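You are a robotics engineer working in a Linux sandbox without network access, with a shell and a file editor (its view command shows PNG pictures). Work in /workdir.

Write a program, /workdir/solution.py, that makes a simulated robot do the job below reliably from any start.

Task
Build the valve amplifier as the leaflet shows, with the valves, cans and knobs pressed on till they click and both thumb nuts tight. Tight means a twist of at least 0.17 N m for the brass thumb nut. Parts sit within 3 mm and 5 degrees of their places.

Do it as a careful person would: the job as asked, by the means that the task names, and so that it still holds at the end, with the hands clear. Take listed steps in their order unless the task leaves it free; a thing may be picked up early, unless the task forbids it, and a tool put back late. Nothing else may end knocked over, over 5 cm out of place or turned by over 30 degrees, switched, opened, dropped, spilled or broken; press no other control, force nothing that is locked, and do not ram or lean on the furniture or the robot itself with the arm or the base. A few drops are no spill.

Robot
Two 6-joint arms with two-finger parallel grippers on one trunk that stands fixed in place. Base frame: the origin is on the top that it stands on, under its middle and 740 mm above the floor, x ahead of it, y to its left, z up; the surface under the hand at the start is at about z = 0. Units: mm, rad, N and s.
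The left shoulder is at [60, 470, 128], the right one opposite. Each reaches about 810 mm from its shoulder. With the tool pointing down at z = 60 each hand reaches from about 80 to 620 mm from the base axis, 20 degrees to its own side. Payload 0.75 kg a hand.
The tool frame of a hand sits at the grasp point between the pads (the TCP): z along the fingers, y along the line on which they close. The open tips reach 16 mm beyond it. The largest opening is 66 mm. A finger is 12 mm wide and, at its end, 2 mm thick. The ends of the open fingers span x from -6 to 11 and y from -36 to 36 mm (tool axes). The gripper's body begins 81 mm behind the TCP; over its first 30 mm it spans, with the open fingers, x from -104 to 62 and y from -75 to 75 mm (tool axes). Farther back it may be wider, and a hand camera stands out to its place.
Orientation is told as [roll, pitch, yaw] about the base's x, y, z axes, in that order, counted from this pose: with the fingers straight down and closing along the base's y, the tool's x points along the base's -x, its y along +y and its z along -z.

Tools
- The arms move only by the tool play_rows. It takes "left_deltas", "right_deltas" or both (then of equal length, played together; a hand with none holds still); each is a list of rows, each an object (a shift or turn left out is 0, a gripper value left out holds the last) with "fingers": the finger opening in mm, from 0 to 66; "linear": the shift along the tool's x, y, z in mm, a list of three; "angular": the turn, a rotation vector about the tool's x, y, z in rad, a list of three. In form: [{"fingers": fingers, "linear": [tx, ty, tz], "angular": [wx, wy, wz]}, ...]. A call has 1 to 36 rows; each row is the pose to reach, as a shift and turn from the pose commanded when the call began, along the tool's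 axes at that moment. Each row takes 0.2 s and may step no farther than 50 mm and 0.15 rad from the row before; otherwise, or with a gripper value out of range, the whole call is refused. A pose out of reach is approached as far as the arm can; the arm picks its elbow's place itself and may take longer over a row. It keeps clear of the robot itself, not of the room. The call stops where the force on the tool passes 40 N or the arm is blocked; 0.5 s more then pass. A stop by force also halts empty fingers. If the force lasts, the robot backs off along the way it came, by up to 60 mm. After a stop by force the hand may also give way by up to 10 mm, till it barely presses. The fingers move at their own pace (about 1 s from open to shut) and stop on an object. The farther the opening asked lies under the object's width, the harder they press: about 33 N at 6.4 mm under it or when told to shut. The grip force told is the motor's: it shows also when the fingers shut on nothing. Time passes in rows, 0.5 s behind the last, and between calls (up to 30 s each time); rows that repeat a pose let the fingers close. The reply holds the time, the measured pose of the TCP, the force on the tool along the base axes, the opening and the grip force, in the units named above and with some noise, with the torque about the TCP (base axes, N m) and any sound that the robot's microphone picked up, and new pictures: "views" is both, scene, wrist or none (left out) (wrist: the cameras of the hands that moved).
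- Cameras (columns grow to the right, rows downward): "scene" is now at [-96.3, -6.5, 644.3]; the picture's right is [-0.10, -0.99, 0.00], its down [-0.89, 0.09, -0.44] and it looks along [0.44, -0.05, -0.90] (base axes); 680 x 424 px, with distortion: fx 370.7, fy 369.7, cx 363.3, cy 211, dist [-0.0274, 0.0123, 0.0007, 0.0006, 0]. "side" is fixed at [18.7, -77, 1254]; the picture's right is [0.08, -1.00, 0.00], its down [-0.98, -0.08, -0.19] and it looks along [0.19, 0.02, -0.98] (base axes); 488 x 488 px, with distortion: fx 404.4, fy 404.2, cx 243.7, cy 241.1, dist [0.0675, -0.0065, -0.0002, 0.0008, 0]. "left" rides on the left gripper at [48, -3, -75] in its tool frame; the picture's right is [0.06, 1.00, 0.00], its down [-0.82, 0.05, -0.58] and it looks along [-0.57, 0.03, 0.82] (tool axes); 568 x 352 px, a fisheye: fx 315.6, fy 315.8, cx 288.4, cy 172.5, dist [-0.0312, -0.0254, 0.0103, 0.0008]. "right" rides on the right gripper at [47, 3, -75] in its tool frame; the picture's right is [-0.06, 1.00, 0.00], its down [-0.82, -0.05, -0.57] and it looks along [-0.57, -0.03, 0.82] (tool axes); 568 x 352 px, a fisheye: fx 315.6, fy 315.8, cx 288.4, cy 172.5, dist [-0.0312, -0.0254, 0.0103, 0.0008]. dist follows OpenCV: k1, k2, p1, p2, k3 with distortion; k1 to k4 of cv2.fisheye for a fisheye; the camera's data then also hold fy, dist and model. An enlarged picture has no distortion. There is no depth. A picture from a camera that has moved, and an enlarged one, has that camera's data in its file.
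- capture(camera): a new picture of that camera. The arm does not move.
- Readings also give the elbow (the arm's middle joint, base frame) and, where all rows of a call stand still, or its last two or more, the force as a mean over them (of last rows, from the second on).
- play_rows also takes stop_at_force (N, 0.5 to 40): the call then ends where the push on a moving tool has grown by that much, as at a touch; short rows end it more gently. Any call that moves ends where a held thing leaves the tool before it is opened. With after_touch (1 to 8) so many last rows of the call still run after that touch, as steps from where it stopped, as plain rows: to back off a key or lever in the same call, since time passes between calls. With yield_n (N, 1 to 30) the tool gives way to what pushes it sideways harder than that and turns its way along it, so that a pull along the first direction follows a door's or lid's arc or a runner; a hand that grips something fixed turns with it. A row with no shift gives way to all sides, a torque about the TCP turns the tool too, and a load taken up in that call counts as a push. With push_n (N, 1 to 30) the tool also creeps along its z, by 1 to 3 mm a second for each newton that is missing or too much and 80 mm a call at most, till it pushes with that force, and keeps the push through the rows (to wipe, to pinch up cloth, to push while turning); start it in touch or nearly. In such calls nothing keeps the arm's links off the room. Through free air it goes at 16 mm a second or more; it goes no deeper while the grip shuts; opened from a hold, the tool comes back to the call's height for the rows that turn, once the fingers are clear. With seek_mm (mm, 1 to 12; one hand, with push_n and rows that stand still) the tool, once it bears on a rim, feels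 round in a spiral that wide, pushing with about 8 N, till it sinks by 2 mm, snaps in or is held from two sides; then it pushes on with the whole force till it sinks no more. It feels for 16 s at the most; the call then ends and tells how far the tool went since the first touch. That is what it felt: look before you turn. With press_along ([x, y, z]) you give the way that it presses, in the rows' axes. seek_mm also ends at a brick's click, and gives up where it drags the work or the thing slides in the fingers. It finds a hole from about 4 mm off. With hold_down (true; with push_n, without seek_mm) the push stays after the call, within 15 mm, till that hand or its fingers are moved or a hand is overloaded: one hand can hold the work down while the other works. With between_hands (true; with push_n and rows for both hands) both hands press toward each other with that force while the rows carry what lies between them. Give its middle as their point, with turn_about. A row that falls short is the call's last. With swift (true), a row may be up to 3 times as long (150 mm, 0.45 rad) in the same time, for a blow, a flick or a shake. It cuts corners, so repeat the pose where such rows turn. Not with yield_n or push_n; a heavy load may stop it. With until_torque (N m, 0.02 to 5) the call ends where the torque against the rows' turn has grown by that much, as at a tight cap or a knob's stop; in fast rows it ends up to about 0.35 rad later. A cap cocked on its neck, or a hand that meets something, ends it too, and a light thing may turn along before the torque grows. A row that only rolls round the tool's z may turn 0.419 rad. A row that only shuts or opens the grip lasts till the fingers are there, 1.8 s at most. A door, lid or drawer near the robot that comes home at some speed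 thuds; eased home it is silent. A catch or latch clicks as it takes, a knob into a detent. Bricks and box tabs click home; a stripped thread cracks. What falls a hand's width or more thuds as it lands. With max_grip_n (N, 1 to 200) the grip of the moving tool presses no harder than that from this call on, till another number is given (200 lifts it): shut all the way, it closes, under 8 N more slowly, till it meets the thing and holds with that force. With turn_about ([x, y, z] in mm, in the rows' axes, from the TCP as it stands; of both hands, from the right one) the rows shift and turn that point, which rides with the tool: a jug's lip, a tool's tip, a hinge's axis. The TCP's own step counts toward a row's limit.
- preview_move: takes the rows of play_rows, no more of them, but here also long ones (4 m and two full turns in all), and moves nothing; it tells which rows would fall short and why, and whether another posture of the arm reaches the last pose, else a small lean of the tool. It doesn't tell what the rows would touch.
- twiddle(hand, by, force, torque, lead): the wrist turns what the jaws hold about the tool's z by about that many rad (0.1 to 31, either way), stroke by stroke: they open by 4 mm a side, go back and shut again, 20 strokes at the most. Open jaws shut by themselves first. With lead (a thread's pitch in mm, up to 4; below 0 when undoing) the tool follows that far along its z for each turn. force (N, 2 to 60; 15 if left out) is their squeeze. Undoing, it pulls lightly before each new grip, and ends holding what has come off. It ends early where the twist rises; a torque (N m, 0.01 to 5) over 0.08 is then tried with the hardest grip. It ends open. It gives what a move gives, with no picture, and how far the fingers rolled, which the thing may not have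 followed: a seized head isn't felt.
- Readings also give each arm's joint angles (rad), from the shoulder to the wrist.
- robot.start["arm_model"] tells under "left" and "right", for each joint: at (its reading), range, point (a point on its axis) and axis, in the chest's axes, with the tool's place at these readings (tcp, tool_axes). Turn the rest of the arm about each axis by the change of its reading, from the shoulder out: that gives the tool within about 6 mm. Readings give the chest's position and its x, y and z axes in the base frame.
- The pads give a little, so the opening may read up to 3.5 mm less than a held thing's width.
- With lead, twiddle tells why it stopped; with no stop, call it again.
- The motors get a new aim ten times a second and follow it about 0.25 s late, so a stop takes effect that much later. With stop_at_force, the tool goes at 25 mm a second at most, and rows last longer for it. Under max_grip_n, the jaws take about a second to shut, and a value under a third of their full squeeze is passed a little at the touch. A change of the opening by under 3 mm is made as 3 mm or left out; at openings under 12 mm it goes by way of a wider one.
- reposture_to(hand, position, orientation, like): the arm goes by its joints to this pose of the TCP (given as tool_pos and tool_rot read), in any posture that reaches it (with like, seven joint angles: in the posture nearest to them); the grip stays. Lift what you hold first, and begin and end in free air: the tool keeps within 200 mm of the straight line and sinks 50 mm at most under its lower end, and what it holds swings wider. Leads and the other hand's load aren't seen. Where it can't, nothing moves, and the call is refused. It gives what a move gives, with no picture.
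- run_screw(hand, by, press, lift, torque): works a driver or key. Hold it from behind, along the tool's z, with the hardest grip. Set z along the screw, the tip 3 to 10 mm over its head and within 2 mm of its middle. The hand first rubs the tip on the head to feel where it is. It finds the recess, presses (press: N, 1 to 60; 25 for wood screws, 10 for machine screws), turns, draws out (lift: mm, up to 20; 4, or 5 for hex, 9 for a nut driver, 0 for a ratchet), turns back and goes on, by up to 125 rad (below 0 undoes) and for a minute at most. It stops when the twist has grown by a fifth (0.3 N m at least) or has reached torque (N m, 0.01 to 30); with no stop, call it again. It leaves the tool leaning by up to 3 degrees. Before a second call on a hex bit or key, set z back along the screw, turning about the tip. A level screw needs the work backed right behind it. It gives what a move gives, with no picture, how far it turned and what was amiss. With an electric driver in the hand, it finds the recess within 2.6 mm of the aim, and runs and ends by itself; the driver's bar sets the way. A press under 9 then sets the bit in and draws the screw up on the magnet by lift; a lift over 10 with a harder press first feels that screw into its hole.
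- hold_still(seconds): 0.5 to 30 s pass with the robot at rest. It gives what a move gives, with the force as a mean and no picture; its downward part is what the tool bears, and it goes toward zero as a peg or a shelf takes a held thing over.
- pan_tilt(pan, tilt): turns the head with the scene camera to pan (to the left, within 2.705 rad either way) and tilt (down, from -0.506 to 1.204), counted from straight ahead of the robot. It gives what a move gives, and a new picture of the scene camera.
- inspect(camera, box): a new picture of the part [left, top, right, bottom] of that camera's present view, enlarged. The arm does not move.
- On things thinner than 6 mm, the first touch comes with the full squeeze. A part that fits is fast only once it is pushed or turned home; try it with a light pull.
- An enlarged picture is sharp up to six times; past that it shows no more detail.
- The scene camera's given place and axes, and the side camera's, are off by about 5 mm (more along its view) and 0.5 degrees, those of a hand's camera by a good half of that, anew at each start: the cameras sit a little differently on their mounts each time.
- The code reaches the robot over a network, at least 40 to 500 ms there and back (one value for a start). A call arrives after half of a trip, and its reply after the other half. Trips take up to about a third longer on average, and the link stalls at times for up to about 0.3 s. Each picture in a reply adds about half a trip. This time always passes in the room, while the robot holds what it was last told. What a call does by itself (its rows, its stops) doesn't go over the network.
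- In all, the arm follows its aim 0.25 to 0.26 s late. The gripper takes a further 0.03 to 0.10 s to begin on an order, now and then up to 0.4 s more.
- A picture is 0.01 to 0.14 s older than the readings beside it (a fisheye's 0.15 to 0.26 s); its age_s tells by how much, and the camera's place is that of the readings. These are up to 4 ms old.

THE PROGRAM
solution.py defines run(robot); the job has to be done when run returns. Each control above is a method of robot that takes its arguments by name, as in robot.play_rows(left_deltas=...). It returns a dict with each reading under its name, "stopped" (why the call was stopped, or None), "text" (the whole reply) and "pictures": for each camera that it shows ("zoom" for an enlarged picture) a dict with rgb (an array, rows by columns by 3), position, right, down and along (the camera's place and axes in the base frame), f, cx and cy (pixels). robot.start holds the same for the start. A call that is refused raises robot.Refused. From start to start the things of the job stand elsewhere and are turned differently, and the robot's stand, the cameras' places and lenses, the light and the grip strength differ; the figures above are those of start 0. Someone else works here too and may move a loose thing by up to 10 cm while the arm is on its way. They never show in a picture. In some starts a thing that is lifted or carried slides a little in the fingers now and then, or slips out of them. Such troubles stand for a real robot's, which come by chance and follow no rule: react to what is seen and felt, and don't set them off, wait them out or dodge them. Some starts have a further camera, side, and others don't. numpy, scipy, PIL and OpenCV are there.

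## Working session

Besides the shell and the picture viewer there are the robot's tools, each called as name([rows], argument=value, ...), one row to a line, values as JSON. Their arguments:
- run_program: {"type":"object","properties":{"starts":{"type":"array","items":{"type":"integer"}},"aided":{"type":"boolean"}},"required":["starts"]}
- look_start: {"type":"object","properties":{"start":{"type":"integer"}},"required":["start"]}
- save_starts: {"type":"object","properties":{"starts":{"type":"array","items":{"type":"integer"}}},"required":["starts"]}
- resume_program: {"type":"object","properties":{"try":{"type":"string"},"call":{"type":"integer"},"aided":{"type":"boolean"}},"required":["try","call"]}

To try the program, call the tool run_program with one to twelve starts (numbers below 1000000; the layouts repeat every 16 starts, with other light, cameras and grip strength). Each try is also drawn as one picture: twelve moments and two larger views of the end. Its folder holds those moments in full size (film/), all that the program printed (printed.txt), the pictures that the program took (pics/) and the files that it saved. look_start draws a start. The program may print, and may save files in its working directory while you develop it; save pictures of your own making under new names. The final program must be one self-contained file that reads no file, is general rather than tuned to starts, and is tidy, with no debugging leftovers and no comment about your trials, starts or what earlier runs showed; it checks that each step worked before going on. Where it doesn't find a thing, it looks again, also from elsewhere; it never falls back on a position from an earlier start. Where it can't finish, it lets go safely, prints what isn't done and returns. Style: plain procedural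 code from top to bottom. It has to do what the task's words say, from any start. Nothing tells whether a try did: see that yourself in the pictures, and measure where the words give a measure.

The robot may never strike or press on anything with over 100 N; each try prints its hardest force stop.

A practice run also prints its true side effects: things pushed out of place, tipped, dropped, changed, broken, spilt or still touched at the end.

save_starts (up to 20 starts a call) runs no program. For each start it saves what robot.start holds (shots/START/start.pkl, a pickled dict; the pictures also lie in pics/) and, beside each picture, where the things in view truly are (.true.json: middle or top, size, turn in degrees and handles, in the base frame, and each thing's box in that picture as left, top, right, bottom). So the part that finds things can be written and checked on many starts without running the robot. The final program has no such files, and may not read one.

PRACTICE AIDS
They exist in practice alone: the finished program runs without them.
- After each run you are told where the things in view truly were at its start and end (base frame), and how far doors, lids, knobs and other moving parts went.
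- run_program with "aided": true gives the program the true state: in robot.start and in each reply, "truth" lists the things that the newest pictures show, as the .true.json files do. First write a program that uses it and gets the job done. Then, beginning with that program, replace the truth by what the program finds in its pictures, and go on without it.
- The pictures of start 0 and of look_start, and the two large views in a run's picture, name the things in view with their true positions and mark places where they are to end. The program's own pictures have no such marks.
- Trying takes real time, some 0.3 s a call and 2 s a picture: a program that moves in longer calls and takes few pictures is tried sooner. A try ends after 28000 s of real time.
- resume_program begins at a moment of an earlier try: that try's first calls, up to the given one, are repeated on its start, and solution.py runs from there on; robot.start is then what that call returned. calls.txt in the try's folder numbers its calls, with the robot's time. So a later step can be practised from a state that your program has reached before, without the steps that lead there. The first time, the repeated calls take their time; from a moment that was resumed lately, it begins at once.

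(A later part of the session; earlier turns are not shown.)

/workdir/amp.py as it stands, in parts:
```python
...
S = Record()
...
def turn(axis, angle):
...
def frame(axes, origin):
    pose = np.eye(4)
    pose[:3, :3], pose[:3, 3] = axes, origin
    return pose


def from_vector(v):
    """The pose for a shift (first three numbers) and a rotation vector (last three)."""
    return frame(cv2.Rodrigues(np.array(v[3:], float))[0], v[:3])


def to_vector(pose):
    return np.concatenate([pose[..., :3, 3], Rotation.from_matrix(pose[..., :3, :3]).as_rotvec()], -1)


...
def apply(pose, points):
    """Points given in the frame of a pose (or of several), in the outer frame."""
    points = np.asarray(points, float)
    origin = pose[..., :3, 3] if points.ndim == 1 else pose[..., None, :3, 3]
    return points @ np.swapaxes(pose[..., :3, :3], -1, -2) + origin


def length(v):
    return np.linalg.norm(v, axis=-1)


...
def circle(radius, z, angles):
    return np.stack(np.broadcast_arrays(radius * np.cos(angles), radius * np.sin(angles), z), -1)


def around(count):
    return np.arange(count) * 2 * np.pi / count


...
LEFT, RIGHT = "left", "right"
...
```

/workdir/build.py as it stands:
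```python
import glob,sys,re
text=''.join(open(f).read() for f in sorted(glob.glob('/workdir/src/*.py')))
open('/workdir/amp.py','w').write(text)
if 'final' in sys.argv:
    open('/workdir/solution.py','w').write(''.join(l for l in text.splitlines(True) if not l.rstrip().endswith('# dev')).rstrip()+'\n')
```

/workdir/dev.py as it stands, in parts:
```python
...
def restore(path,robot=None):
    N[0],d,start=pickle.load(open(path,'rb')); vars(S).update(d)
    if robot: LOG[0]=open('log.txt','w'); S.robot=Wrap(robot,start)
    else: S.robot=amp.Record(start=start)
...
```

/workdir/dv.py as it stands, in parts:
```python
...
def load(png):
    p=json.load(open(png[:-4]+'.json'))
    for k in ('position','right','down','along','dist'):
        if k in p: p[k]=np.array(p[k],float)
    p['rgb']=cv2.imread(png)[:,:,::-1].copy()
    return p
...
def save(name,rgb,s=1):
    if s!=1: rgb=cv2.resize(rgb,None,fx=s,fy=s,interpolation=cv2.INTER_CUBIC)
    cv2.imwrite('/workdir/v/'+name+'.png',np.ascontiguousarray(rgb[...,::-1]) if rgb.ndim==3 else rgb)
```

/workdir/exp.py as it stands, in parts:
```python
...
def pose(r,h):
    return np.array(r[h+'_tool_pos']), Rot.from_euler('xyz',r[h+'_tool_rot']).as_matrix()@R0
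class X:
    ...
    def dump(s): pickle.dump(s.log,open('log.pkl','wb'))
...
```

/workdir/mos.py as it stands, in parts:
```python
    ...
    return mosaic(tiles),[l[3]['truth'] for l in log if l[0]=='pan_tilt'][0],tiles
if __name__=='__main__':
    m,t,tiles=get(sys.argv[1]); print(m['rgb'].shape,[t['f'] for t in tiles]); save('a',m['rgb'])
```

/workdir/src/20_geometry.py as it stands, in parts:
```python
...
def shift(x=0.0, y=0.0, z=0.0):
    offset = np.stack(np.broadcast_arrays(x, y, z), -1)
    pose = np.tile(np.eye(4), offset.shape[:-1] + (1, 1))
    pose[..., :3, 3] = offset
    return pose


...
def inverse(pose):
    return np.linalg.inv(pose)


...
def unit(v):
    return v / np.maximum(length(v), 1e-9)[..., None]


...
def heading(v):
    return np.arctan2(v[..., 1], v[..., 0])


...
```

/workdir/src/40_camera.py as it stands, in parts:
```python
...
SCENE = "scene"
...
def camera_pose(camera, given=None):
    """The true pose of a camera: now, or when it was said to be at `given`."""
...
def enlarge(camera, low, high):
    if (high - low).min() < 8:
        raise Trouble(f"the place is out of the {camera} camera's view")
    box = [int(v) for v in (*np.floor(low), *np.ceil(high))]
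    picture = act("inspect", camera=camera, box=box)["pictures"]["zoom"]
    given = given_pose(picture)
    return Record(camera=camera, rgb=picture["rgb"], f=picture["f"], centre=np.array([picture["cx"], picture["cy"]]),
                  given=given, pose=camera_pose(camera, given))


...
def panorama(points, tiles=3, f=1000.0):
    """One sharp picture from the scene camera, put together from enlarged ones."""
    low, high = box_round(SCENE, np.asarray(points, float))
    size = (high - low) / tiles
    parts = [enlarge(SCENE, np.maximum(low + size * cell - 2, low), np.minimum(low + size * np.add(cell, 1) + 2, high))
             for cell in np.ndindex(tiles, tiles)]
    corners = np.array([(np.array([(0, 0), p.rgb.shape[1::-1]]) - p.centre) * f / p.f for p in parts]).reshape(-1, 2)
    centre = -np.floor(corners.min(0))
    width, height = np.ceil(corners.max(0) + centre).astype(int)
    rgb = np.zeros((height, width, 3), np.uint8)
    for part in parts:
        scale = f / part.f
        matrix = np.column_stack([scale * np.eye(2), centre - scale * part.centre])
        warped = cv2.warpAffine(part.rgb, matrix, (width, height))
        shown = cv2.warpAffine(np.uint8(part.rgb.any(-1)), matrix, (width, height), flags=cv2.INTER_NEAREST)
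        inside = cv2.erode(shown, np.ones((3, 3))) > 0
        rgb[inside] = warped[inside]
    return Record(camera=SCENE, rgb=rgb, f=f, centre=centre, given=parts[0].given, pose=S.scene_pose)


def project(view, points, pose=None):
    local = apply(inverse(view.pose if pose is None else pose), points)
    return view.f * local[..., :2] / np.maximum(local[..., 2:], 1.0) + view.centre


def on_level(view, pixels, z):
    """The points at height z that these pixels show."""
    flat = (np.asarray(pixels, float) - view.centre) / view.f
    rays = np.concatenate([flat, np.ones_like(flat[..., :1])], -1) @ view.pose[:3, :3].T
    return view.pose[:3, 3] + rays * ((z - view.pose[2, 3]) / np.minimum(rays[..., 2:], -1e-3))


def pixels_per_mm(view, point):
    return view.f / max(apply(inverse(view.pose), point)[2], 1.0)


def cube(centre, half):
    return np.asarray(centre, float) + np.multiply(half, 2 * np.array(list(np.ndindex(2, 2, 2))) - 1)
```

View /workdir/v/a.png

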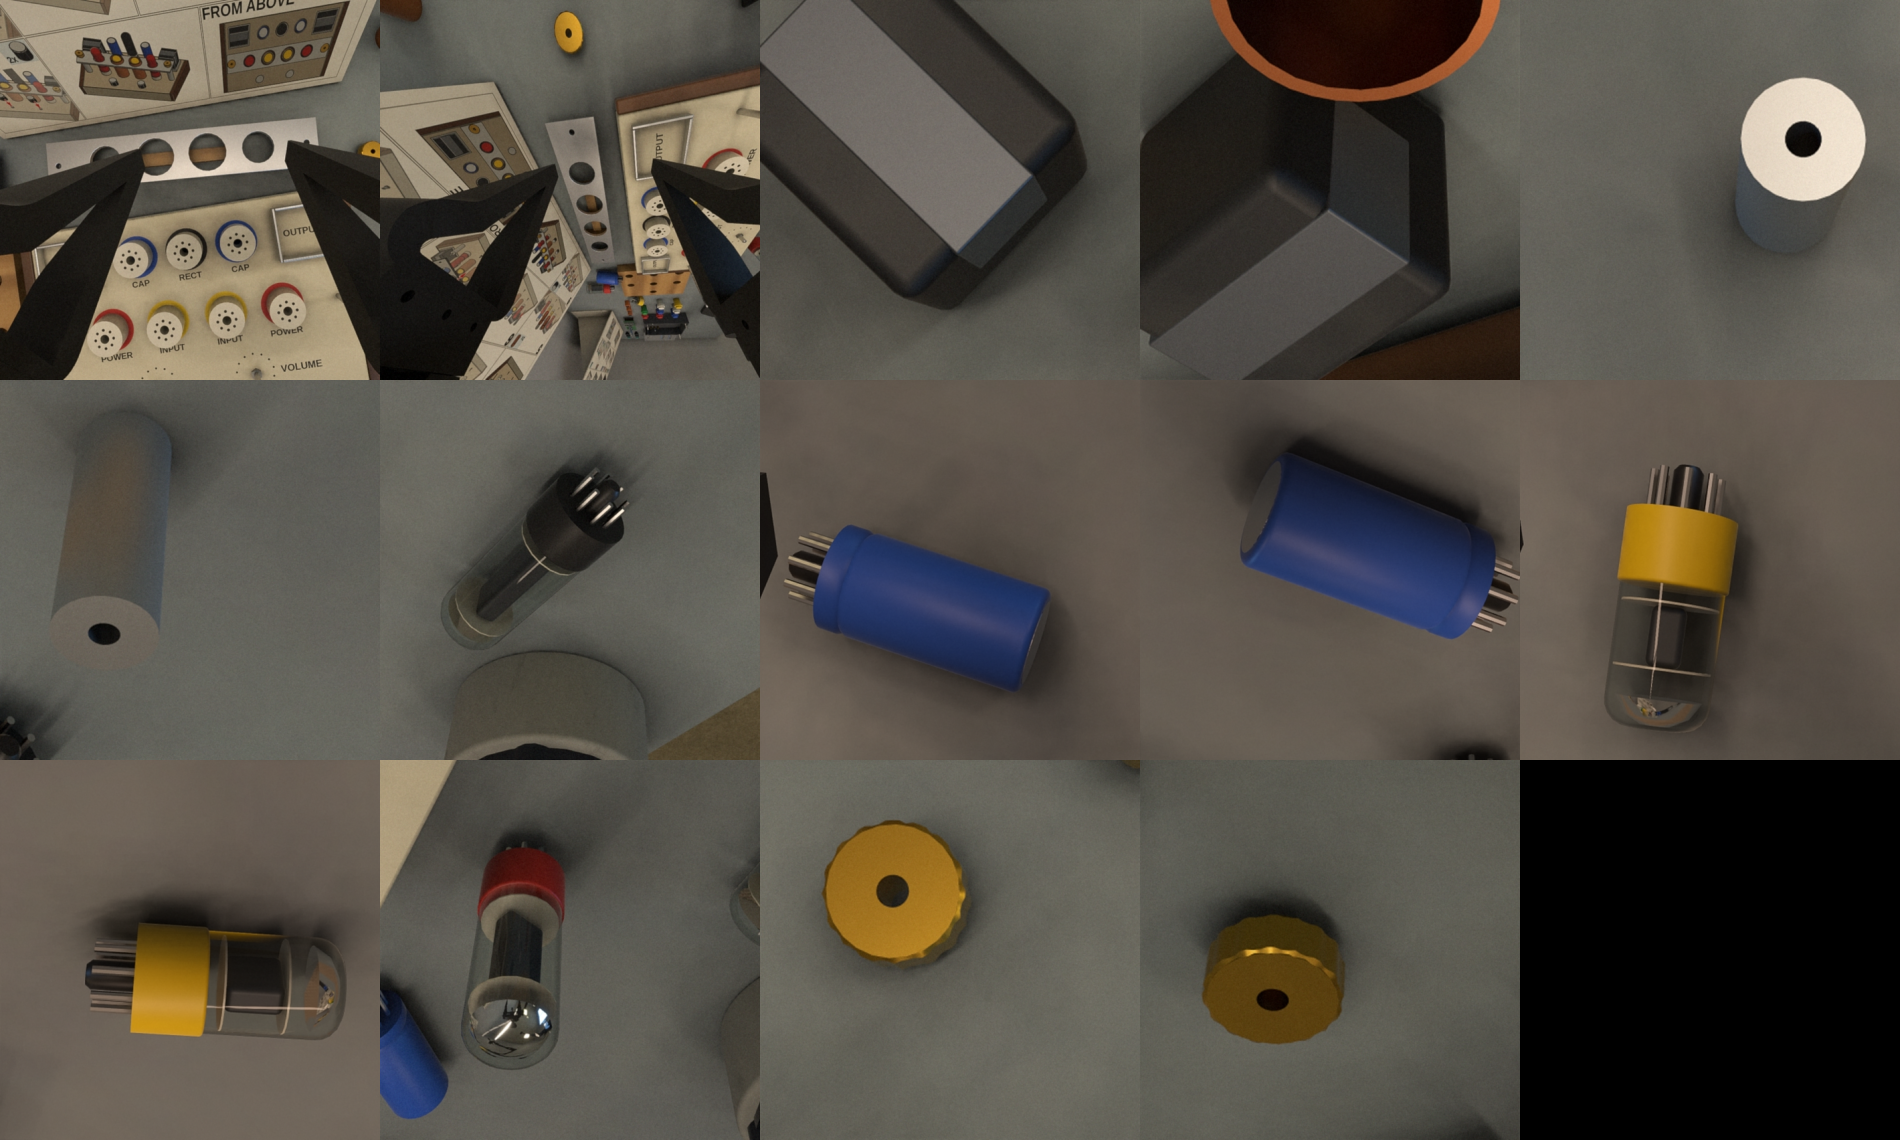

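```bash
cd /workdir && cat > g1.py <<'E'
from dev import *; from amp import *
def tri(views,pix):
    A=[];b=[]
    for v,p in zip(views,pix):
        d=unit(on_level(v,p,0)-v.pose[:3,3]); M=np.eye(3)-np.outer(d,d); A.append(M); b.append(M@v.pose[:3,3])
    A=np.vstack(A); b=np.concatenate(b); x=np.linalg.lstsq(A,b)[0]; return x,abs(A@x-b).max()
for run in ('009_start33','009_start38'):
    restore(f'runs/{run}/cal.pkl'); V=pickle.load(open(f'runs/{run}/views.pkl','rb'))
    for k,v in V.items():
        if k[0] in('guard spacer','brass thumb nut'):
            c=np.array(v[0]['centre']); vs=[];ps=[]
            for w in v[1:]:
                sc=pixels_per_mm(w,c); g=cv2.GaussianBlur(w.rgb.astype(np.float32).mean(-1),(0,0),2)
                bg=cv2.morphologyEx(g,cv2.MORPH_CLOSE,cv2.getStructuringElement(cv2.MORPH_ELLIPSE,(int(9*sc)|1,)*2))
                lab,n=ndimage.label(g<0.55*bg)
                if not n: continue
                a=np.bincount(lab.ravel())[1:]; i=a.argmax()+1; y,x=ndimage.center_of_mass(lab==i); vs.append(w); ps.append((x,y))
            print(k[0],c,v[0]['size'],len(vs),*tri(vs,ps),v[0].get('foot_top_z'))
print([ (t['name'],t['size']) for k,(t,*_) in list(V.items())[1:]])
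print(S.robot.start['truth'][0])
E
python3 g1.py
```

```text
guard spacer [  99. -230.   26.] [20.0, 20.0, 52.0] 3 [ 116.71 -225.46   55.23] 9.54094598550968 [0.0, 52.0]
guard spacer [ 354. -446.   26.] [20.0, 20.0, 52.0] 3 [ 367.81 -445.42   46.47] 0.33124519521578577 [0.0, 52.0]
brass thumb nut [ 447. -376.    7.] [25.0, 25.0, 14.0] 3 [ 463.17 -373.51  -13.02] 2.5847616883554565 [0.0, 14.0]
guard spacer [ 455. -423.   26.] [20.0, 20.0, 52.0] 3 [ 441.33 -425.86   46.59] 29.80902946221545 [0.0, 52.0]
guard spacer [ 397. -431.   26.] [20.0, 20.0, 52.0] 3 [ 401.23 -439.89   55.99] 3.144971150998952 [0.0, 52.0]Traceback (most recent call last):
  File "/workdir/g1.py", line 18, in <module>
    print(k[0],c,v[0]['size'],len(vs),*tri(vs,ps),v[0].get('foot_top_z'))
                                       ~~~^^^^^^^
  File "/workdir/g1.py", line 6, in tri
    A=np.vstack(A); b=np.concatenate(b); x=np.linalg.lstsq(A,b)[0]; return x,abs(A@x-b).max()
    return _nx.concatenate(arrs, 0, dtype=dtype, casting=casting)
           ~~~~~~~~~~~~~~~^^^^^^^^^^^^^^^^^^^^^^^^^^^^^^^^^^^^^^^
ValueError: need at least one array to concatenate
```

```bash
cd /workdir && sed -i 's/^PLATE_Z, SOCKET_Z = .*/PLATE_Z, SOCKET_Z = 45.5, 59.7/' src/50_calibrate.py && python3 build.py && cat > g2.py <<'E'
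from dev import *; from amp import *
from dv import save
def fixup(run):
    """load a run, lift its world by 5.5 mm"""
    restore(f'runs/{run}/cal.pkl'); V=pickle.load(open(f'runs/{run}/views.pkl','rb'))
    ch=S.robot.start['truth'][0]; G=shift(*ch['centre'][:2],5.5)@inverse(shift(*S.chassis[:3,3])); S.chassis=shift(z=-5.5)@G@S.chassis
    for k,v in V.items():
        for w in ([v] if k=='pan' else v[1:]): w.pose=G@w.pose
    return V
def plane(view,origin,ax,ay,u,v,s,step=10,gam=.7):
    U,W=np.meshgrid(np.arange(*u,1/s),np.arange(v[1],v[0],-1/s)); uv=project(view,origin+U[...,None]*ax+W[...,None]*ay).astype(np.float32)
    im=cv2.remap(view.rgb,uv[...,0],uv[...,1],cv2.INTER_CUBIC); im=(255*np.clip(im/200,0,1)**gam).astype(np.uint8); g=im.copy()
    for a in range(int(np.ceil(u[0]/step))*step,int(u[1]),step): x=int(round((a-u[0])*s)); cv2.line(g,(x,0),(x,4000),(0,255,0),1); cv2.putText(im,str(a),(x,10),0,.35,(255,0,255))
    for a in range(int(np.ceil(v[0]/step))*step,int(v[1]),step): y=int(round((v[1]-a)*s)); cv2.line(g,(0,y),(4000,y),(0,255,0),1); cv2.putText(im,str(a),(0,y),0,.35,(255,0,255))
    return cv2.addWeighted(im,.75,g,.25,0)
if __name__=='__main__':
    import glob,json
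    from dv import load
    V=fixup('009_start38')
    ims=[]
    for k,v in V.items():
        if k!='pan' and v[0]['centre'][2]<18 and v[0]['size'][2]>60 and k[0] not in [i[0] for i in ims]:
            t=v[0]; print(t); w=v[1]; c=np.array(t['centre'],float)
            # axis direction from the picture: try all and keep the one with the most symmetric picture
            best=None
            for a in np.radians(np.arange(0,180,1.)):
                ax=np.array([np.cos(a),np.sin(a),0]); ay=unit(np.cross(w.pose[:3,3]-c,ax))
                U,W=np.meshgrid(np.arange(-30,30,1.),np.arange(-22,22,.5)); uv=project(w,c+U[...,None]*ax+W[...,None]*ay).astype(np.float32)
                im=cv2.remap(w.rgb,uv[...,0],uv[...,1],cv2.INTER_LINEAR).astype(float); s=(np.diff(im.mean(1),axis=0)**2).sum()
                if best is None or s>best[0]: best=(s,ax,ay)
            print(np.degrees(heading(best[1])),unit(w.pose[:3,3]-c)@best[1])
            ims.append((k[0],plane(w,c,best[1],best[2],(-55,55),(-22,22),8,5)))
    save('a',np.vstack([np.hstack([i[1] for i in ims[j:j+2]]) for j in (0,2)]))
E
python3 g2.py
```

```text
{'name': 'rectifier valve', 'centre': [376.0, 327.0, 16.0], 'size': [32.0, 32.0, 99.0], 'yaw': 11.0, 'tilt': 91, 'foot_top_z': [-1.0, 32.0]}
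102.0 0.14378564244480238
{'name': 'capacitor can', 'centre': [213.0, 263.0, 15.0], 'size': [30.0, 30.0, 71.0], 'yaw': 98.0, 'tilt': 90, 'foot_top_z': [0.0, 30.0]}
98.0 0.20035607971843925
{'name': 'input valve', 'centre': [508.0, 296.0, 15.0], 'size': [29.0, 29.0, 69.0], 'yaw': -164.0, 'tilt': 92, 'foot_top_z': [-4.0, 33.0]}
21.0 -0.7124549792559749
{'name': 'power valve', 'centre': [194.0, 146.0, 15.0], 'size': [31.0, 31.0, 89.0], 'yaw': 102.0, 'tilt': 91, 'foot_top_z': [-1.0, 32.0]}
102.0 0.21724559172097357
```

View /workdir/v/a.png

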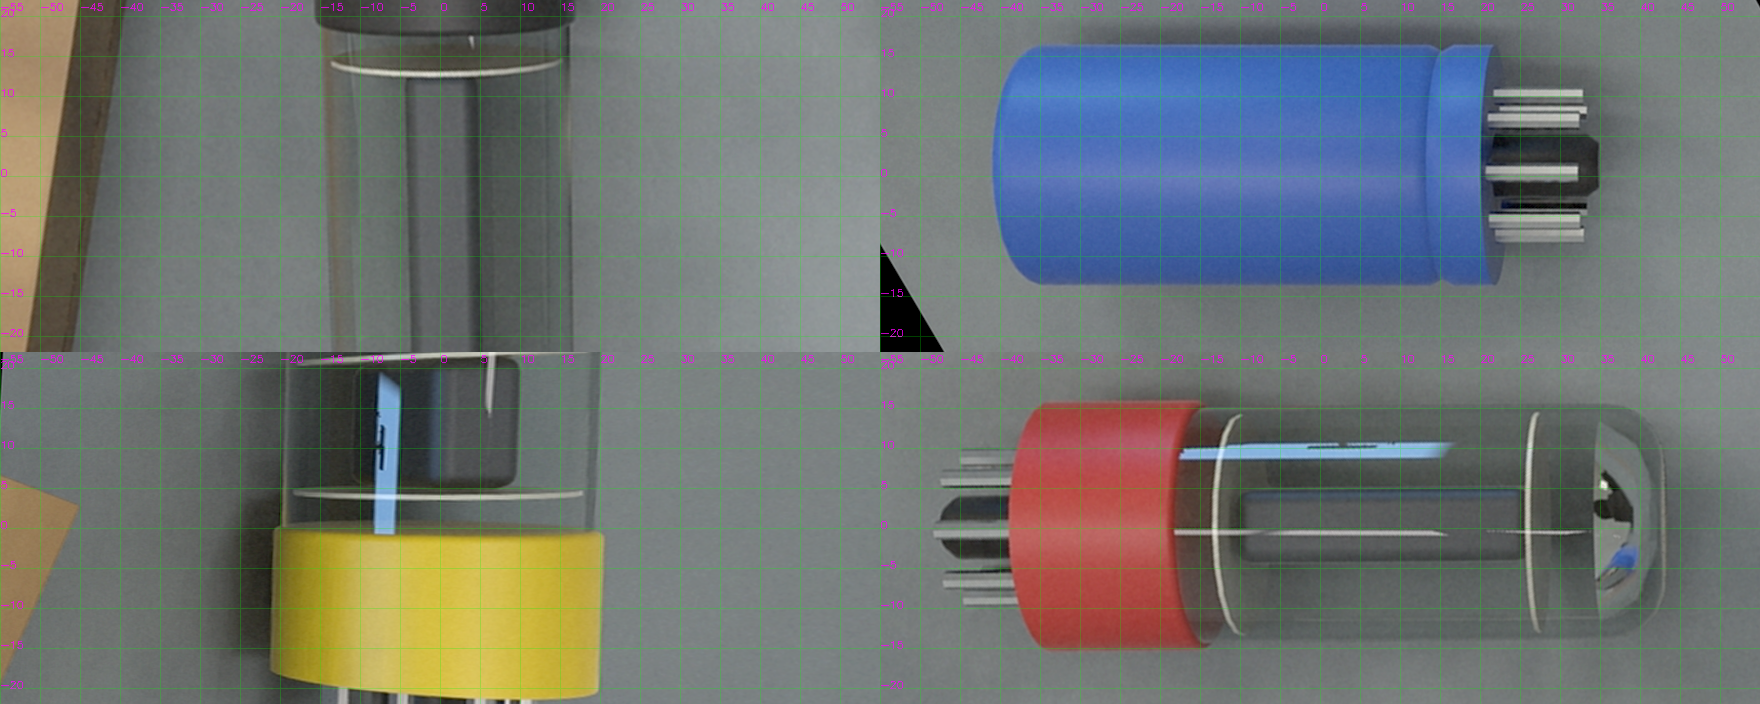

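```bash
cd /workdir && cat > src/44_shapes.py <<'E'
# ---------------------------------------------------------------- what the parts look like

ANY, RED, YELLOW, BLUE, BLACK, COPPER, BRASS, GREY, CREAM, WOOD = range(10)
UP = (0, 0, 1)


def piece(points, colour=ANY, weight=1.0, facing=None, solid=False):
    """A convex piece of a thing. A flat one shows only from the side that it is facing."""
    return Record(points=np.asarray(points, float), colour=colour, weight=weight, facing=facing, solid=solid)


def disc(radius, z, x=0.0, y=0.0):
    return circle(radius, z, around(32)) + (x, y, 0)


def drum(radius, low, high, rounding=0.0):
    bends = np.linspace(0, np.pi / 2, 5 if rounding else 1)
    return np.concatenate([disc(radius, low)] + [disc(radius - rounding * (1 - np.cos(a)), high - rounding * (1 - np.sin(a)))
                                                 for a in bends])


def rounded_block(half, rounding):
    ball = unit(np.array([p for p in np.ndindex(3, 3, 3) if p != (1, 1, 1)]) - 1.0)
    return (cube((0, 0, half[2]), np.subtract(half, rounding))[:, None] + rounding * ball).reshape(-1, 3)


def plug():
    return [piece(drum(9.3, 2, 13), ANY, 0.4), piece(drum(4, 0, 13), ANY, 0.4)]


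def valve(colour, radius, base_top, height, glass, dome):
    return [piece(drum(radius, 13, base_top, 0.8), colour, 1.6, solid=True), piece(drum(glass, base_top, height, dome), ANY, 0.7),
            piece(disc(glass - 0.7, base_top + 4), ANY, 0.3), piece(disc(glass - 0.7, height - 15), ANY, 0.3)] + plug()


def can(radius, height, lid):
    return [piece(drum(radius, 13, height, 1.5), BLUE, solid=True), piece(disc(lid, height), GREY, 0.7, UP)] + plug()


def tube(radius, bore, height, colour, inside):
    return [piece(drum(radius, 0, height), colour), piece(disc(radius, height), colour, 1.0, UP),
            piece(disc(bore, height), inside, 1.0 + 4 / bore, UP), piece(disc(bore, 0), inside, 1.0, (0, 0, -1))]


def knob(radius, height, cap):
    return [piece(drum(radius, 0, height, 1.0), BLACK), piece(disc(cap, height), GREY, 1.0, UP)]


def transformer(long, wide, height, rounding, band):
    return [piece(rounded_block((long, wide, height / 2), rounding), BLACK), piece(cube((0, 0, height), (long, band, 0)), GREY, 1.0, UP),
            *(piece(cube((side * long, 0, height / 2), (0, band, height / 2)), GREY, 0.5, (side, 0, 0)) for side in (-1, 1))]


def guard(long, wide, thick, inner, outer, stud_x, stud):
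    holes = [(inner, 30), (inner, -30), (outer, 88), (outer, -88), (stud, stud_x), (stud, -stud_x)]
    return [piece(cube((0, 0, thick), (long, wide, 0)), GREY, 0.6, UP)] + [piece(disc(r, thick, x), ANY, 1.0, UP) for r, x in holes]


E
cat > src/46_fit.py <<'E'
# ---------------------------------------------------------------- fitting shapes to pictures

DIRECTIONS = 12
# Each colour's log(red / green), log(blue / green) and log(brightness) against the chassis's
# plate: the middles, then the spreads.
COLOURS = {}


def patch(view, points, detail):
    """The part of a view round these points, at most `detail` pixels a mm, as edge and colour maps."""
    pixels = project(view, points)
    size = view.rgb.shape[1::-1]
    low, high = np.clip(pixels.min(0), 0, size).astype(int), np.clip(pixels.max(0) + 1, 0, size).astype(int)
    scale = pixels_per_mm(view, np.mean(points, 0))
    shrink = min(1.0, detail / scale)
    if (high - low).min() * shrink < 8:
        return None
    crop = view.rgb[low[1]:high[1], low[0]:high[0]]
    rgb = cv2.resize(np.float32(crop / S.white[view.camera]), None, fx=shrink, fy=shrink, interpolation=cv2.INTER_AREA)
    smooth = cv2.GaussianBlur(rgb, (0, 0), 0.9)
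    down, across = np.gradient(smooth, axis=(0, 1))
    xx, xy, yy = (across * across).sum(-1), (across * down).sum(-1), (down * down).sum(-1)
    slopes = np.array([np.sqrt(abs(xx * c * c + 2 * xy * c * s + yy * s * s))
                       for c, s, _ in circle(1, 0, around(DIRECTIONS) / 2).astype(np.float32)])
    edges = np.maximum(slopes - np.roll(slopes, DIRECTIONS // 2, 0) - 0.004, 0)
    edges *= cv2.erode(np.uint8(rgb.any(-1)), np.ones((7, 7)))
    red, green, blue = np.log(np.moveaxis(smooth, -1, 0) + 0.04)
    return Record(camera=view.camera, pose=view.pose, f=view.f * shrink, centre=(view.centre - low + 0.5) * shrink - 0.5,
                  scale=scale * shrink, edges=edges / (edges + 0.012), hidden_by=view.hidden_by,
                  tint=np.stack([red - green, blue - green, (red + green + blue) / 3], -1))


def likeness(tint, colour):
    """From 0 to 1: how well these tints match a colour."""
    if colour == ANY:
        return np.ones(tint.shape[:-1], np.float32)
    middle, spread = np.float32(COLOURS[colour])
    return 1 / (1 + (((tint - middle) / spread) ** 2).sum(-1) ** 2)


def hull_of(pixels):
    return cv2.convexHull(np.float32(pixels), returnPoints=False)[:, 0]


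def within(pixels, corners, margin=0.0):
    """Which pixels lie inside a convex hull by more than the margin."""
    along = unit(np.roll(corners, -1, 0) - corners)
    inward = along[:, ::-1] * (-1, 1)
    return (pixels @ inward.T - (corners * inward).sum(1)).min(1) > margin


def outline(view, pieces, pose, spacing=2.5):
    """Points on the edges that a thing shows, with each one's inward direction in the picture."""
    eye = apply(inverse(pose), view.pose[:3, 3])
    shown = []
    for part in pieces:
        middle = part.points.mean(0)
        if part.facing is None or unit(eye - middle) @ part.facing > 0.12:
            pixels = project(view, apply(pose, part.points))
            ring = hull_of(pixels)
            shown.append((part, length(eye - middle), part.points[ring], pixels[ring]))
    covers = [(-1, p[hull_of(p)]) for p in (project(view, points) for points in view.hidden_by)]
    covers += [(far, pixels) for part, far, _, pixels in shown if part.solid]
    rows = []
    for part, far, corners, pixels in shown:
        sides = np.roll(pixels, -1, 0) - pixels
        marks = np.append(0, length(sides).cumsum())
        count = int(marks[-1] * far / view.f / spacing) + 4
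        at = (np.arange(count) + 0.5) * marks[-1] / count
        side = np.searchsorted(marks, at) - 1
        share = ((at - marks[side]) / np.diff(marks)[side])[:, None]
        points = corners[side] + share * (np.roll(corners, -1, 0) - corners)[side]
        seen = project(view, apply(pose, points))
        clear = ((seen > 2) & (seen < np.array(view.tint.shape[1::-1]) - 3)).all(1)
        for nearer, cover in covers:
            if nearer < far and part.facing is None or nearer < 0:
                clear &= ~within(seen, cover, -1.0)
        rows.append(np.column_stack([points, unit(sides[side])[:, ::-1] * (-1, 1), np.full(count, part.colour),
                                     np.full(count, part.weight)])[clear])
    rows = np.concatenate(rows)
    return Record(points=rows[:, :3], inward=rows[:, 3:5], colours=rows[:, 5].astype(int), weights=rows[:, 6],
                  direction=np.round(heading(rows[:, 3:5]) * DIRECTIONS / np.pi).astype(int) % DIRECTIONS)


def inset(view):
    """How many pixels inside an edge its colour is read."""
    return 1.6 + 0.3 * view.scale


def nearest_pixel(view, pixels):
    height, width = view.tint.shape[:2]
    return np.clip((pixels[..., 1] + 0.5).astype(int), 0, height - 1), np.clip((pixels[..., 0] + 0.5).astype(int), 0, width - 1)


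def rough_scores(view, pieces, pose, poses):
    """How well each of many poses near one fits a picture, give or take a millimetre or two."""
    if not hasattr(view, "wide_edges"):
        view.wide_edges = np.array([cv2.blur(cv2.dilate(e, np.ones((3, 3))), (3, 3)) for e in view.edges])
        view.likeness = np.array([likeness(view.tint, colour) for colour in range(len(COLOURS) + 1)])
    line = outline(view, pieces, pose, 4.0)
    pixels = project(view, apply(poses, line.points))
    edge = view.wide_edges[(line.direction, *nearest_pixel(view, pixels))]
    colour = view.likeness[(line.colours, *nearest_pixel(view, pixels + (inset(view) + 1) * line.inward))]
    return (edge * (0.2 + 0.8 * colour)) @ line.weights / (line.weights.sum() + 3)


def edge_offsets(view, line, pose, reach):
    """For each outline point: how far inward the matching edge lies, and how sure that is."""
    steps = np.arange(-int(3 * reach) - 2, int(3 * reach) + 3)
    pixels = project(view, apply(pose, line.points))[:, None] + steps[:, None] * line.inward[:, None]
    layers = np.broadcast_to(line.direction[:, None], pixels.shape[:2])
    edge = ndimage.map_coordinates(view.edges, [layers, pixels[..., 1], pixels[..., 0]], order=1)
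    before, here, after = edge[:, :-2], edge[:, 1:-1], edge[:, 2:]
    offsets = steps[1:-1] + np.clip(0.5 * (after - before) / np.maximum(2 * here - before - after, 1e-6), -0.5, 0.5)
    sure = here * (here > before) * (here >= after) * np.exp(-0.5 * (offsets / reach) ** 2)
    tint = view.tint[nearest_pixel(view, pixels[:, 1:-1] + inset(view) * line.inward[:, None])]
    for colour in np.unique(line.colours):
        sure[line.colours == colour] *= 0.2 + 0.8 * likeness(tint[line.colours == colour], colour)
    return (sure ** 2 * offsets).sum(1) / ((sure ** 2).sum(1) + 1e-9), sure.max(1, initial=0)


def refine(views, pieces, pose, expected, doubt, reaches=(2.0, 1.5, 1.0, 0.7, 0.5, 0.3, 0.3)):
    """Fit a pose to the edges in these patches. Gives it with a score from 0 to 1 for each patch.

    `doubt` tells how far the pose may differ from `expected`: a shift and a turn in that frame."""
    change = to_vector(inverse(expected) @ pose)
    for reach in reaches:
        nudged = expected @ np.array([from_vector(change + d) for d in np.diag([1e-3] * 6)])
        normal, pull, scores = np.diag(np.power(doubt, -2.0)), -change * np.power(doubt, -2.0), []
        for view in views:
            line = outline(view, pieces, pose)
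            spread = max(reach * view.scale, 0.9)
            offsets, sure = edge_offsets(view, line, pose, spread)
            moves = project(view, apply(nudged, line.points)) - project(view, apply(pose, line.points))
            slopes = (moves * line.inward).sum(-1) / 1e-3
            weights = sure * line.weights / spread ** 2
            normal, pull = normal + (slopes * weights) @ slopes.T, pull + slopes @ (weights * offsets)
            scores.append(sure @ line.weights / (line.weights.sum() + 5))
        change = change + np.linalg.solve(normal, pull)
        pose = expected @ from_vector(change)
    return pose, np.array(scores)


E
python3 - <<'E'
import re
p='/workdir/src/40_camera.py'; s=open(p).read()
s=s.replace("given=given, pose=camera_pose(camera, given))","given=given, pose=camera_pose(camera, given), hidden_by=hand_hulls())")
s=s.replace("given=parts[0].given, pose=S.scene_pose)","pose=S.scene_pose, hidden_by=[])")
open(p,'w').write(s)
E
python3 build.py; cat > g3.py <<'E'
from g2 import *
import amp
def draw(view,pieces,pose,size=380,margin=8,gam=.75):
    pts=apply(pose,np.concatenate([p.points for p in pieces])); px=project(view,pts); m=margin*pixels_per_mm(view,pts.mean(0))
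    lo,hi=px.min(0)-m,px.max(0)+m; k=size/(hi-lo).max(); lo=(lo+hi)/2-size/2/k
    im=cv2.warpAffine(view.rgb,np.c_[k*np.eye(2),-k*lo],(size,size),flags=cv2.INTER_CUBIC); im=(255*np.clip(im/220,0,1)**gam).astype(np.uint8)
    v=Record(**vars(view)); v.tint=view.rgb
    for p in (project(v,apply(pose,outline(v,pieces,pose).points))-lo)*k: cv2.circle(im,tuple(int(a*16) for a in p),16,(0,255,0),-1,cv2.LINE_AA,4)
    return im
def sheet(ims,cols,name='a'):
    ims=list(ims)
    while len(ims)%cols: ims.append(ims[0]*0)
    save(name,np.vstack([np.hstack(ims[i:i+cols]) for i in range(0,len(ims),cols)]))
SH={'capacitor can':(can,[15,72,12]),'input valve':(lambda *a:valve(YELLOW,*a),[14.5,31,69,13.5,8]),'power valve':(lambda *a:valve(RED,*a),[15.5,33,90,14.5,8]),
 'rectifier valve':(lambda *a:valve(BLACK,*a),[16,33,100,15,8]),'valve shield':(lambda *a:tube(*a,COPPER,ANY),[20,18,66]),'guard spacer':(lambda *a:tube(*a,GREY,BLACK),[10,3,52]),
 'brass thumb nut':(lambda *a:tube(*a,BRASS,BLACK),[12.3,2.7,14]),'output transformer':(transformer,[26,23,50,4,9]),'valve guard':(guard,[156,28,5,22,18,144,3.2])}
def start_pose(t,flip=0):
    T=shift(*t['centre'])@turn(Z,np.radians(t['yaw']))
    return T
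if __name__=='__main__':
    for c in range(1,10): COLOURS[c]=([0,0,0],[99,99,99])
    rng=np.random.default_rng(0); out={}
    for run in ('009_start33','009_start38'):
        V=fixup(run); S.white={c:np.array([170,165,140.]) for c in (SCENE,LEFT,RIGHT)}; V['pan'].hidden_by=[]
        for k,v in V.items():
            if k=='pan': continue
            t=v[0]; f,a=SH[t['name']]; pcs=f(*a); views=v[1:]+[V['pan']]; H=t['size'][2]
            for w in views: w.hidden_by=[]
            box=cube(t['centre'],max(t['size'])*.5+12); coarse=[p for p in (patch(w,box,1.5) for w in views) if p]
            best=(0,)
            lying=t.get('tilt',0)>45
            for yaw in (np.arange(0,360,5) if lying else t['yaw']+np.array([0,90])):
                T=shift(*t['centre'])@turn(Z,np.radians(yaw))@turn(Y,np.radians(t.get('tilt',0))*lying)@shift(z=-H/2)
                P=shift(*(rng.normal(size=(3,400 if lying else 3000))*[[2.5],[2.5],[1]]))@T
                s=sum(rough_scores(c,pcs,T,P) for c in coarse)
                if s.max()>best[0]: best=(s.max(),P[s.argmax()])
            fine=[p for p in (patch(w,box,5) for w in views) if p]
            T,sc=refine(fine,pcs,best[1],best[1],[5,5,5,.1,.1,.1])
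            print(run[-2:],t['name'],t['centre'],apply(T,(0,0,H/2))-t['centre'],np.degrees(np.arccos(T[2,2])).round(1),t.get('tilt'),sc)
            out.setdefault(t['name'],[]).append((views,T))
    pickle.dump(out,open('data/fits.pkl','wb'))
E
time python3 g3.py
```

```text
33 valve guard [478.0, -157.0, 19.0] [ 2.47  0.33 -0.47] 0.1 0 [0.66 0.74 0.6  0.76]
33 output transformer [283.0, -392.0, 25.0] [ 1.17 -0.15  0.09] 0.9 0 [0.47 0.26 0.54 0.67]
33 valve shield [583.0, -433.0, 33.0] [ 9.6  -5.73 -7.03] 2.3 0 [0.74]
33 guard spacer [99.0, -230.0, 26.0] [ 2.7   0.48 -0.44] 0.4 0 [0.57 0.57 0.6  0.56]
33 output transformer [470.0, -503.0, 25.0] [0.88 0.45 0.67] 0.3 0 [0.47 0.45 0.41 0.61]
33 valve shield [229.0, -460.0, 33.0] [0.56 1.46 0.62] 0.4 0 [0.22 0.33 0.44 0.64]
33 guard spacer [354.0, -446.0, 26.0] [ 1.06 -0.24  0.18] 1.0 0 [0.54 0.66 0.45 0.6 ]
33 rectifier valve [80.0, -95.0, 16.0] [ 2.63 -0.36 -0.51] 90.8 91 [0.39 0.44]
33 capacitor can [179.0, 96.0, 15.0] [ 1.67 -0.    1.79] 90.1 90 [0.17 0.53 0.61]
33 capacitor can [488.0, 82.0, 20.0] [ 1.68  0.44 -0.64] 100.3 99 [0.54 0.5  0.48]
33 input valve [148.0, 227.0, 14.0] [ 0.02 -2.07  0.83] 93.6 92 [0.57 0.56 0.24 0.15]
33 input valve [425.0, 280.0, 15.0] [ 0.23 -1.11  0.04] 92.1 92 [0.47 0.46 0.42 0.14]
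33 power valve [169.0, -22.0, 45.0] [ 2.05 -0.05 -0.44] 0.3 0 [0.55 0.52]
33 power valve [531.0, 159.0, 15.0] [ 0.45 -0.21  0.41] 92.6 91 [0.42 0.48]
33 brass thumb nut [447.0, -376.0, 7.0] [0.83 0.37 0.37] 2.0 0 [0.39 0.61 0.56 0.66]
38 valve guard [475.0, -70.0, 19.0] [ 1.85  1.34 -0.48] 0.6 0 [0.61 0.8  0.54 0.73]
38 output transformer [469.0, -341.0, 25.0] [3.65 1.25 1.1 ] 0.7 0 [0.38 0.39 0.48 0.69]
38 valve shield [326.0, -352.0, 33.0] [3.88 0.09 0.35] 0.2 0 [0.28 0.63 0.65 0.63]
38 guard spacer [455.0, -423.0, 26.0] [3.88 1.03 0.86] 0.3 0 [0.35 0.7  0.51 0.56]
38 output transformer [492.0, -492.0, 25.0] [5.16 1.35 0.95] 0.2 0 [0.31 0.57 0.42 0.58]
38 valve shield [299.0, -424.0, 33.0] [ 3.91 -0.02  0.51] 0.2 0 [0.5  0.58 0.71 0.67]
38 guard spacer [397.0, -431.0, 26.0] [4.48 1.28 0.84] 0.5 0 [0.57 0.66 0.55 0.6 ]
38 rectifier valve [376.0, 327.0, 16.0] [-1.55  0.85  0.1 ] 90.6 91 [0.4  0.42 0.38 0.45]
38 capacitor can [372.0, 128.0, 43.0] [-0.16  0.5  -0.88] 0.4 0 [0.6  0.66 0.63 0.61]
38 capacitor can [213.0, 263.0, 15.0] [-1.45 -0.03  0.57] 90.3 90 [0.47 0.57 0.45 0.43]
38 input valve [508.0, 296.0, 15.0] [-1.55  2.27  0.33] 92.3 92 [0.39 0.59]
38 input valve [113.0, 93.0, 15.0] [ 0.51 -1.47  0.98] 90.5 92 [0.52 0.53]
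38 power valve [194.0, 146.0, 15.0] [-0.05 -1.85  1.1 ] 89.8 91 [0.36 0.41 0.45 0.42]
38 power valve [565.0, 150.0, 15.0] [1.81 2.31 0.29] 88.9 91 [0.57]
38 brass thumb nut [618.0, -407.0, 7.0] [4.39 1.96 0.24] 0.8 0 [0.73]
real	0m20.565s
user	0m21.659s
sys	0m0.667s
```

```bash
cd /workdir && cat > g4.py <<'E'
from g3 import *
for c in range(1,10): COLOURS[c]=([0,0,0],[99,99,99])
S.white={c:np.array([170,165,140.]) for c in (SCENE,LEFT,RIGHT)}
F=pickle.load(open('data/fits.pkl','rb'))
def sd(px,c):
    al=unit(np.roll(c,-1,0)-c); n=al[:,::-1]*(-1,1); return (px@n.T-(c*n).sum(1)).min(1)
def shapefit(f,a,inst,fixed=()):
    a0=np.array(a,float); a=a0.copy()
    P=[[p for p in (patch(w,cube(apply(T,np.concatenate([q.points for q in f(*a)]).mean(0)),max(a)*(1.1 if a[0]>100 else .6)+12),7) for w in views) if p] for views,T in inst]; Ts=[T for _,T in inst]
    for reach in (1.2,0.8,0.5,0.3,.25):
        pcs=f(*a); obs=[]
        for i,p in enumerate(pcs): p.weight=i
        for j,(ps,T) in enumerate(zip(P,Ts)):
            for v in ps:
                l=outline(v,pcs,T,1.5); o,s=edge_offsets(v,l,T,max(.9,reach*v.scale)); px=project(v,apply(T,l.points))+o[:,None]*l.inward
                for i in np.unique(l.weights):
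                    m=(l.weights==i)&(s>.2)
                    if m.any(): obs.append((j,v,int(i),px[m],s[m]*min(1,v.scale/3)))
        def res(x):
            pcs=f(*x[:len(a)]); TT=[T@from_vector(d) for T,d in zip(Ts,x[len(a):].reshape(-1,6))]; r=[(x[:len(a)]-a0)*.1,(x[len(a):].reshape(-1,6)*[.05,.05,.05,2,2,2]).ravel()]
            for j,v,i,px,w in obs:
                c=project(v,apply(TT[j],pcs[i].points)); r.append(sd(px,c[hull_of(c)])/v.scale*w)
            return np.concatenate(r)
        x0=np.r_[a,np.zeros(6*len(Ts))]
        for it in range(2):
            r0=res(x0); J=np.array([(res(x0+d)-r0)/1e-3 for d in np.eye(len(x0))*1e-3]).T; w=1/(1+(r0/(.5*reach))**2)
            x0=x0-np.linalg.solve((J.T*w)@J,J.T@(w*r0))
        a=x0[:len(a)]; Ts=[T@from_vector(d) for T,d in zip(Ts,x0[len(a):].reshape(-1,6))]
    return a,Ts,np.median(abs(r0))
def valve2(colour,radius,bot,base_top,height,glass,dome,m1,m2,mr):
    return [piece(drum(radius,bot,base_top,0.8),colour,1.6,solid=True),piece(drum(glass,base_top,height,dome),ANY,0.7),piece(disc(mr,m1)),piece(disc(mr,m2))]+plug()
SH['input valve']=(lambda *a:valve2(YELLOW,*a),[14.5,13,31,69,13.5,8,35,54,13]); SH['power valve']=(lambda *a:valve2(RED,*a),[15.5,13,33,90,14.5,8,37,75,14]); SH['rectifier valve']=(lambda *a:valve2(BLACK,*a),[16,13,33,100,15,8,37,85,14.5])
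if __name__=='__main__':
    ims=[]
    for n,inst in F.items():
        inst=[i for i in inst if len(i[0])>2 or 'rect' in n or 'power' in n][:4]; f,a=SH[n]
        a,Ts,r=shapefit(f,a,inst); print(n,a,r,[np.round(T[2,3],1) for T in Ts])
        ims+=[draw(inst[-1][0][0],f(*a),Ts[-1]),draw(inst[0][0][1],f(*a),Ts[0])]
    sheet(ims,5)
E
time python3 g4.py
```

```text
valve guard [155.7   27.65   5.    21.32  17.8  143.01   3.09] 0.07836005063243998 [np.float64(16.2), np.float64(16.4)]
output transformer [26.03 22.84 49.81  3.79  9.79] 0.07567301646534694 [np.float64(0.3), np.float64(0.1), np.float64(1.0), np.float64(1.1)]
valve shield [19.91 17.64 66.13] 0.09463972215945815 [np.float64(0.9), np.float64(0.3), np.float64(0.4)]
guard spacer [ 9.95  2.9  52.45] 0.07006097034092595 [np.float64(-0.8), np.float64(-0.2), np.float64(0.4), np.float64(0.5)]
rectifier valve [15.86 13.5  32.06 98.73 15.22  7.13 36.41 83.39 14.42] 0.07882030778604462 [np.float64(16.0), np.float64(16.5)]
capacitor can [14.97 71.08 12.08] 0.07130051358365384 [np.float64(17.0), np.float64(26.1), np.float64(7.4), np.float64(15.6)]
input valve [14.56 12.79 31.33 68.84 13.55  7.04 35.89 53.14 12.62] 0.07580287796521018 [np.float64(16.6), np.float64(16.4)]
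power valve [15.42 12.17 30.83 87.99 14.64  6.5  35.5  72.79 13.76] 0.07429765661407264 [np.float64(1.2), np.float64(17.6), np.float64(16.6), np.float64(22.4)]
brass thumb nut [11.94  2.82 13.24] 0.09370067548470745 [np.float64(1.2)]
real	0m13.999s
user	0m18.887s
sys	0m0.715s
```

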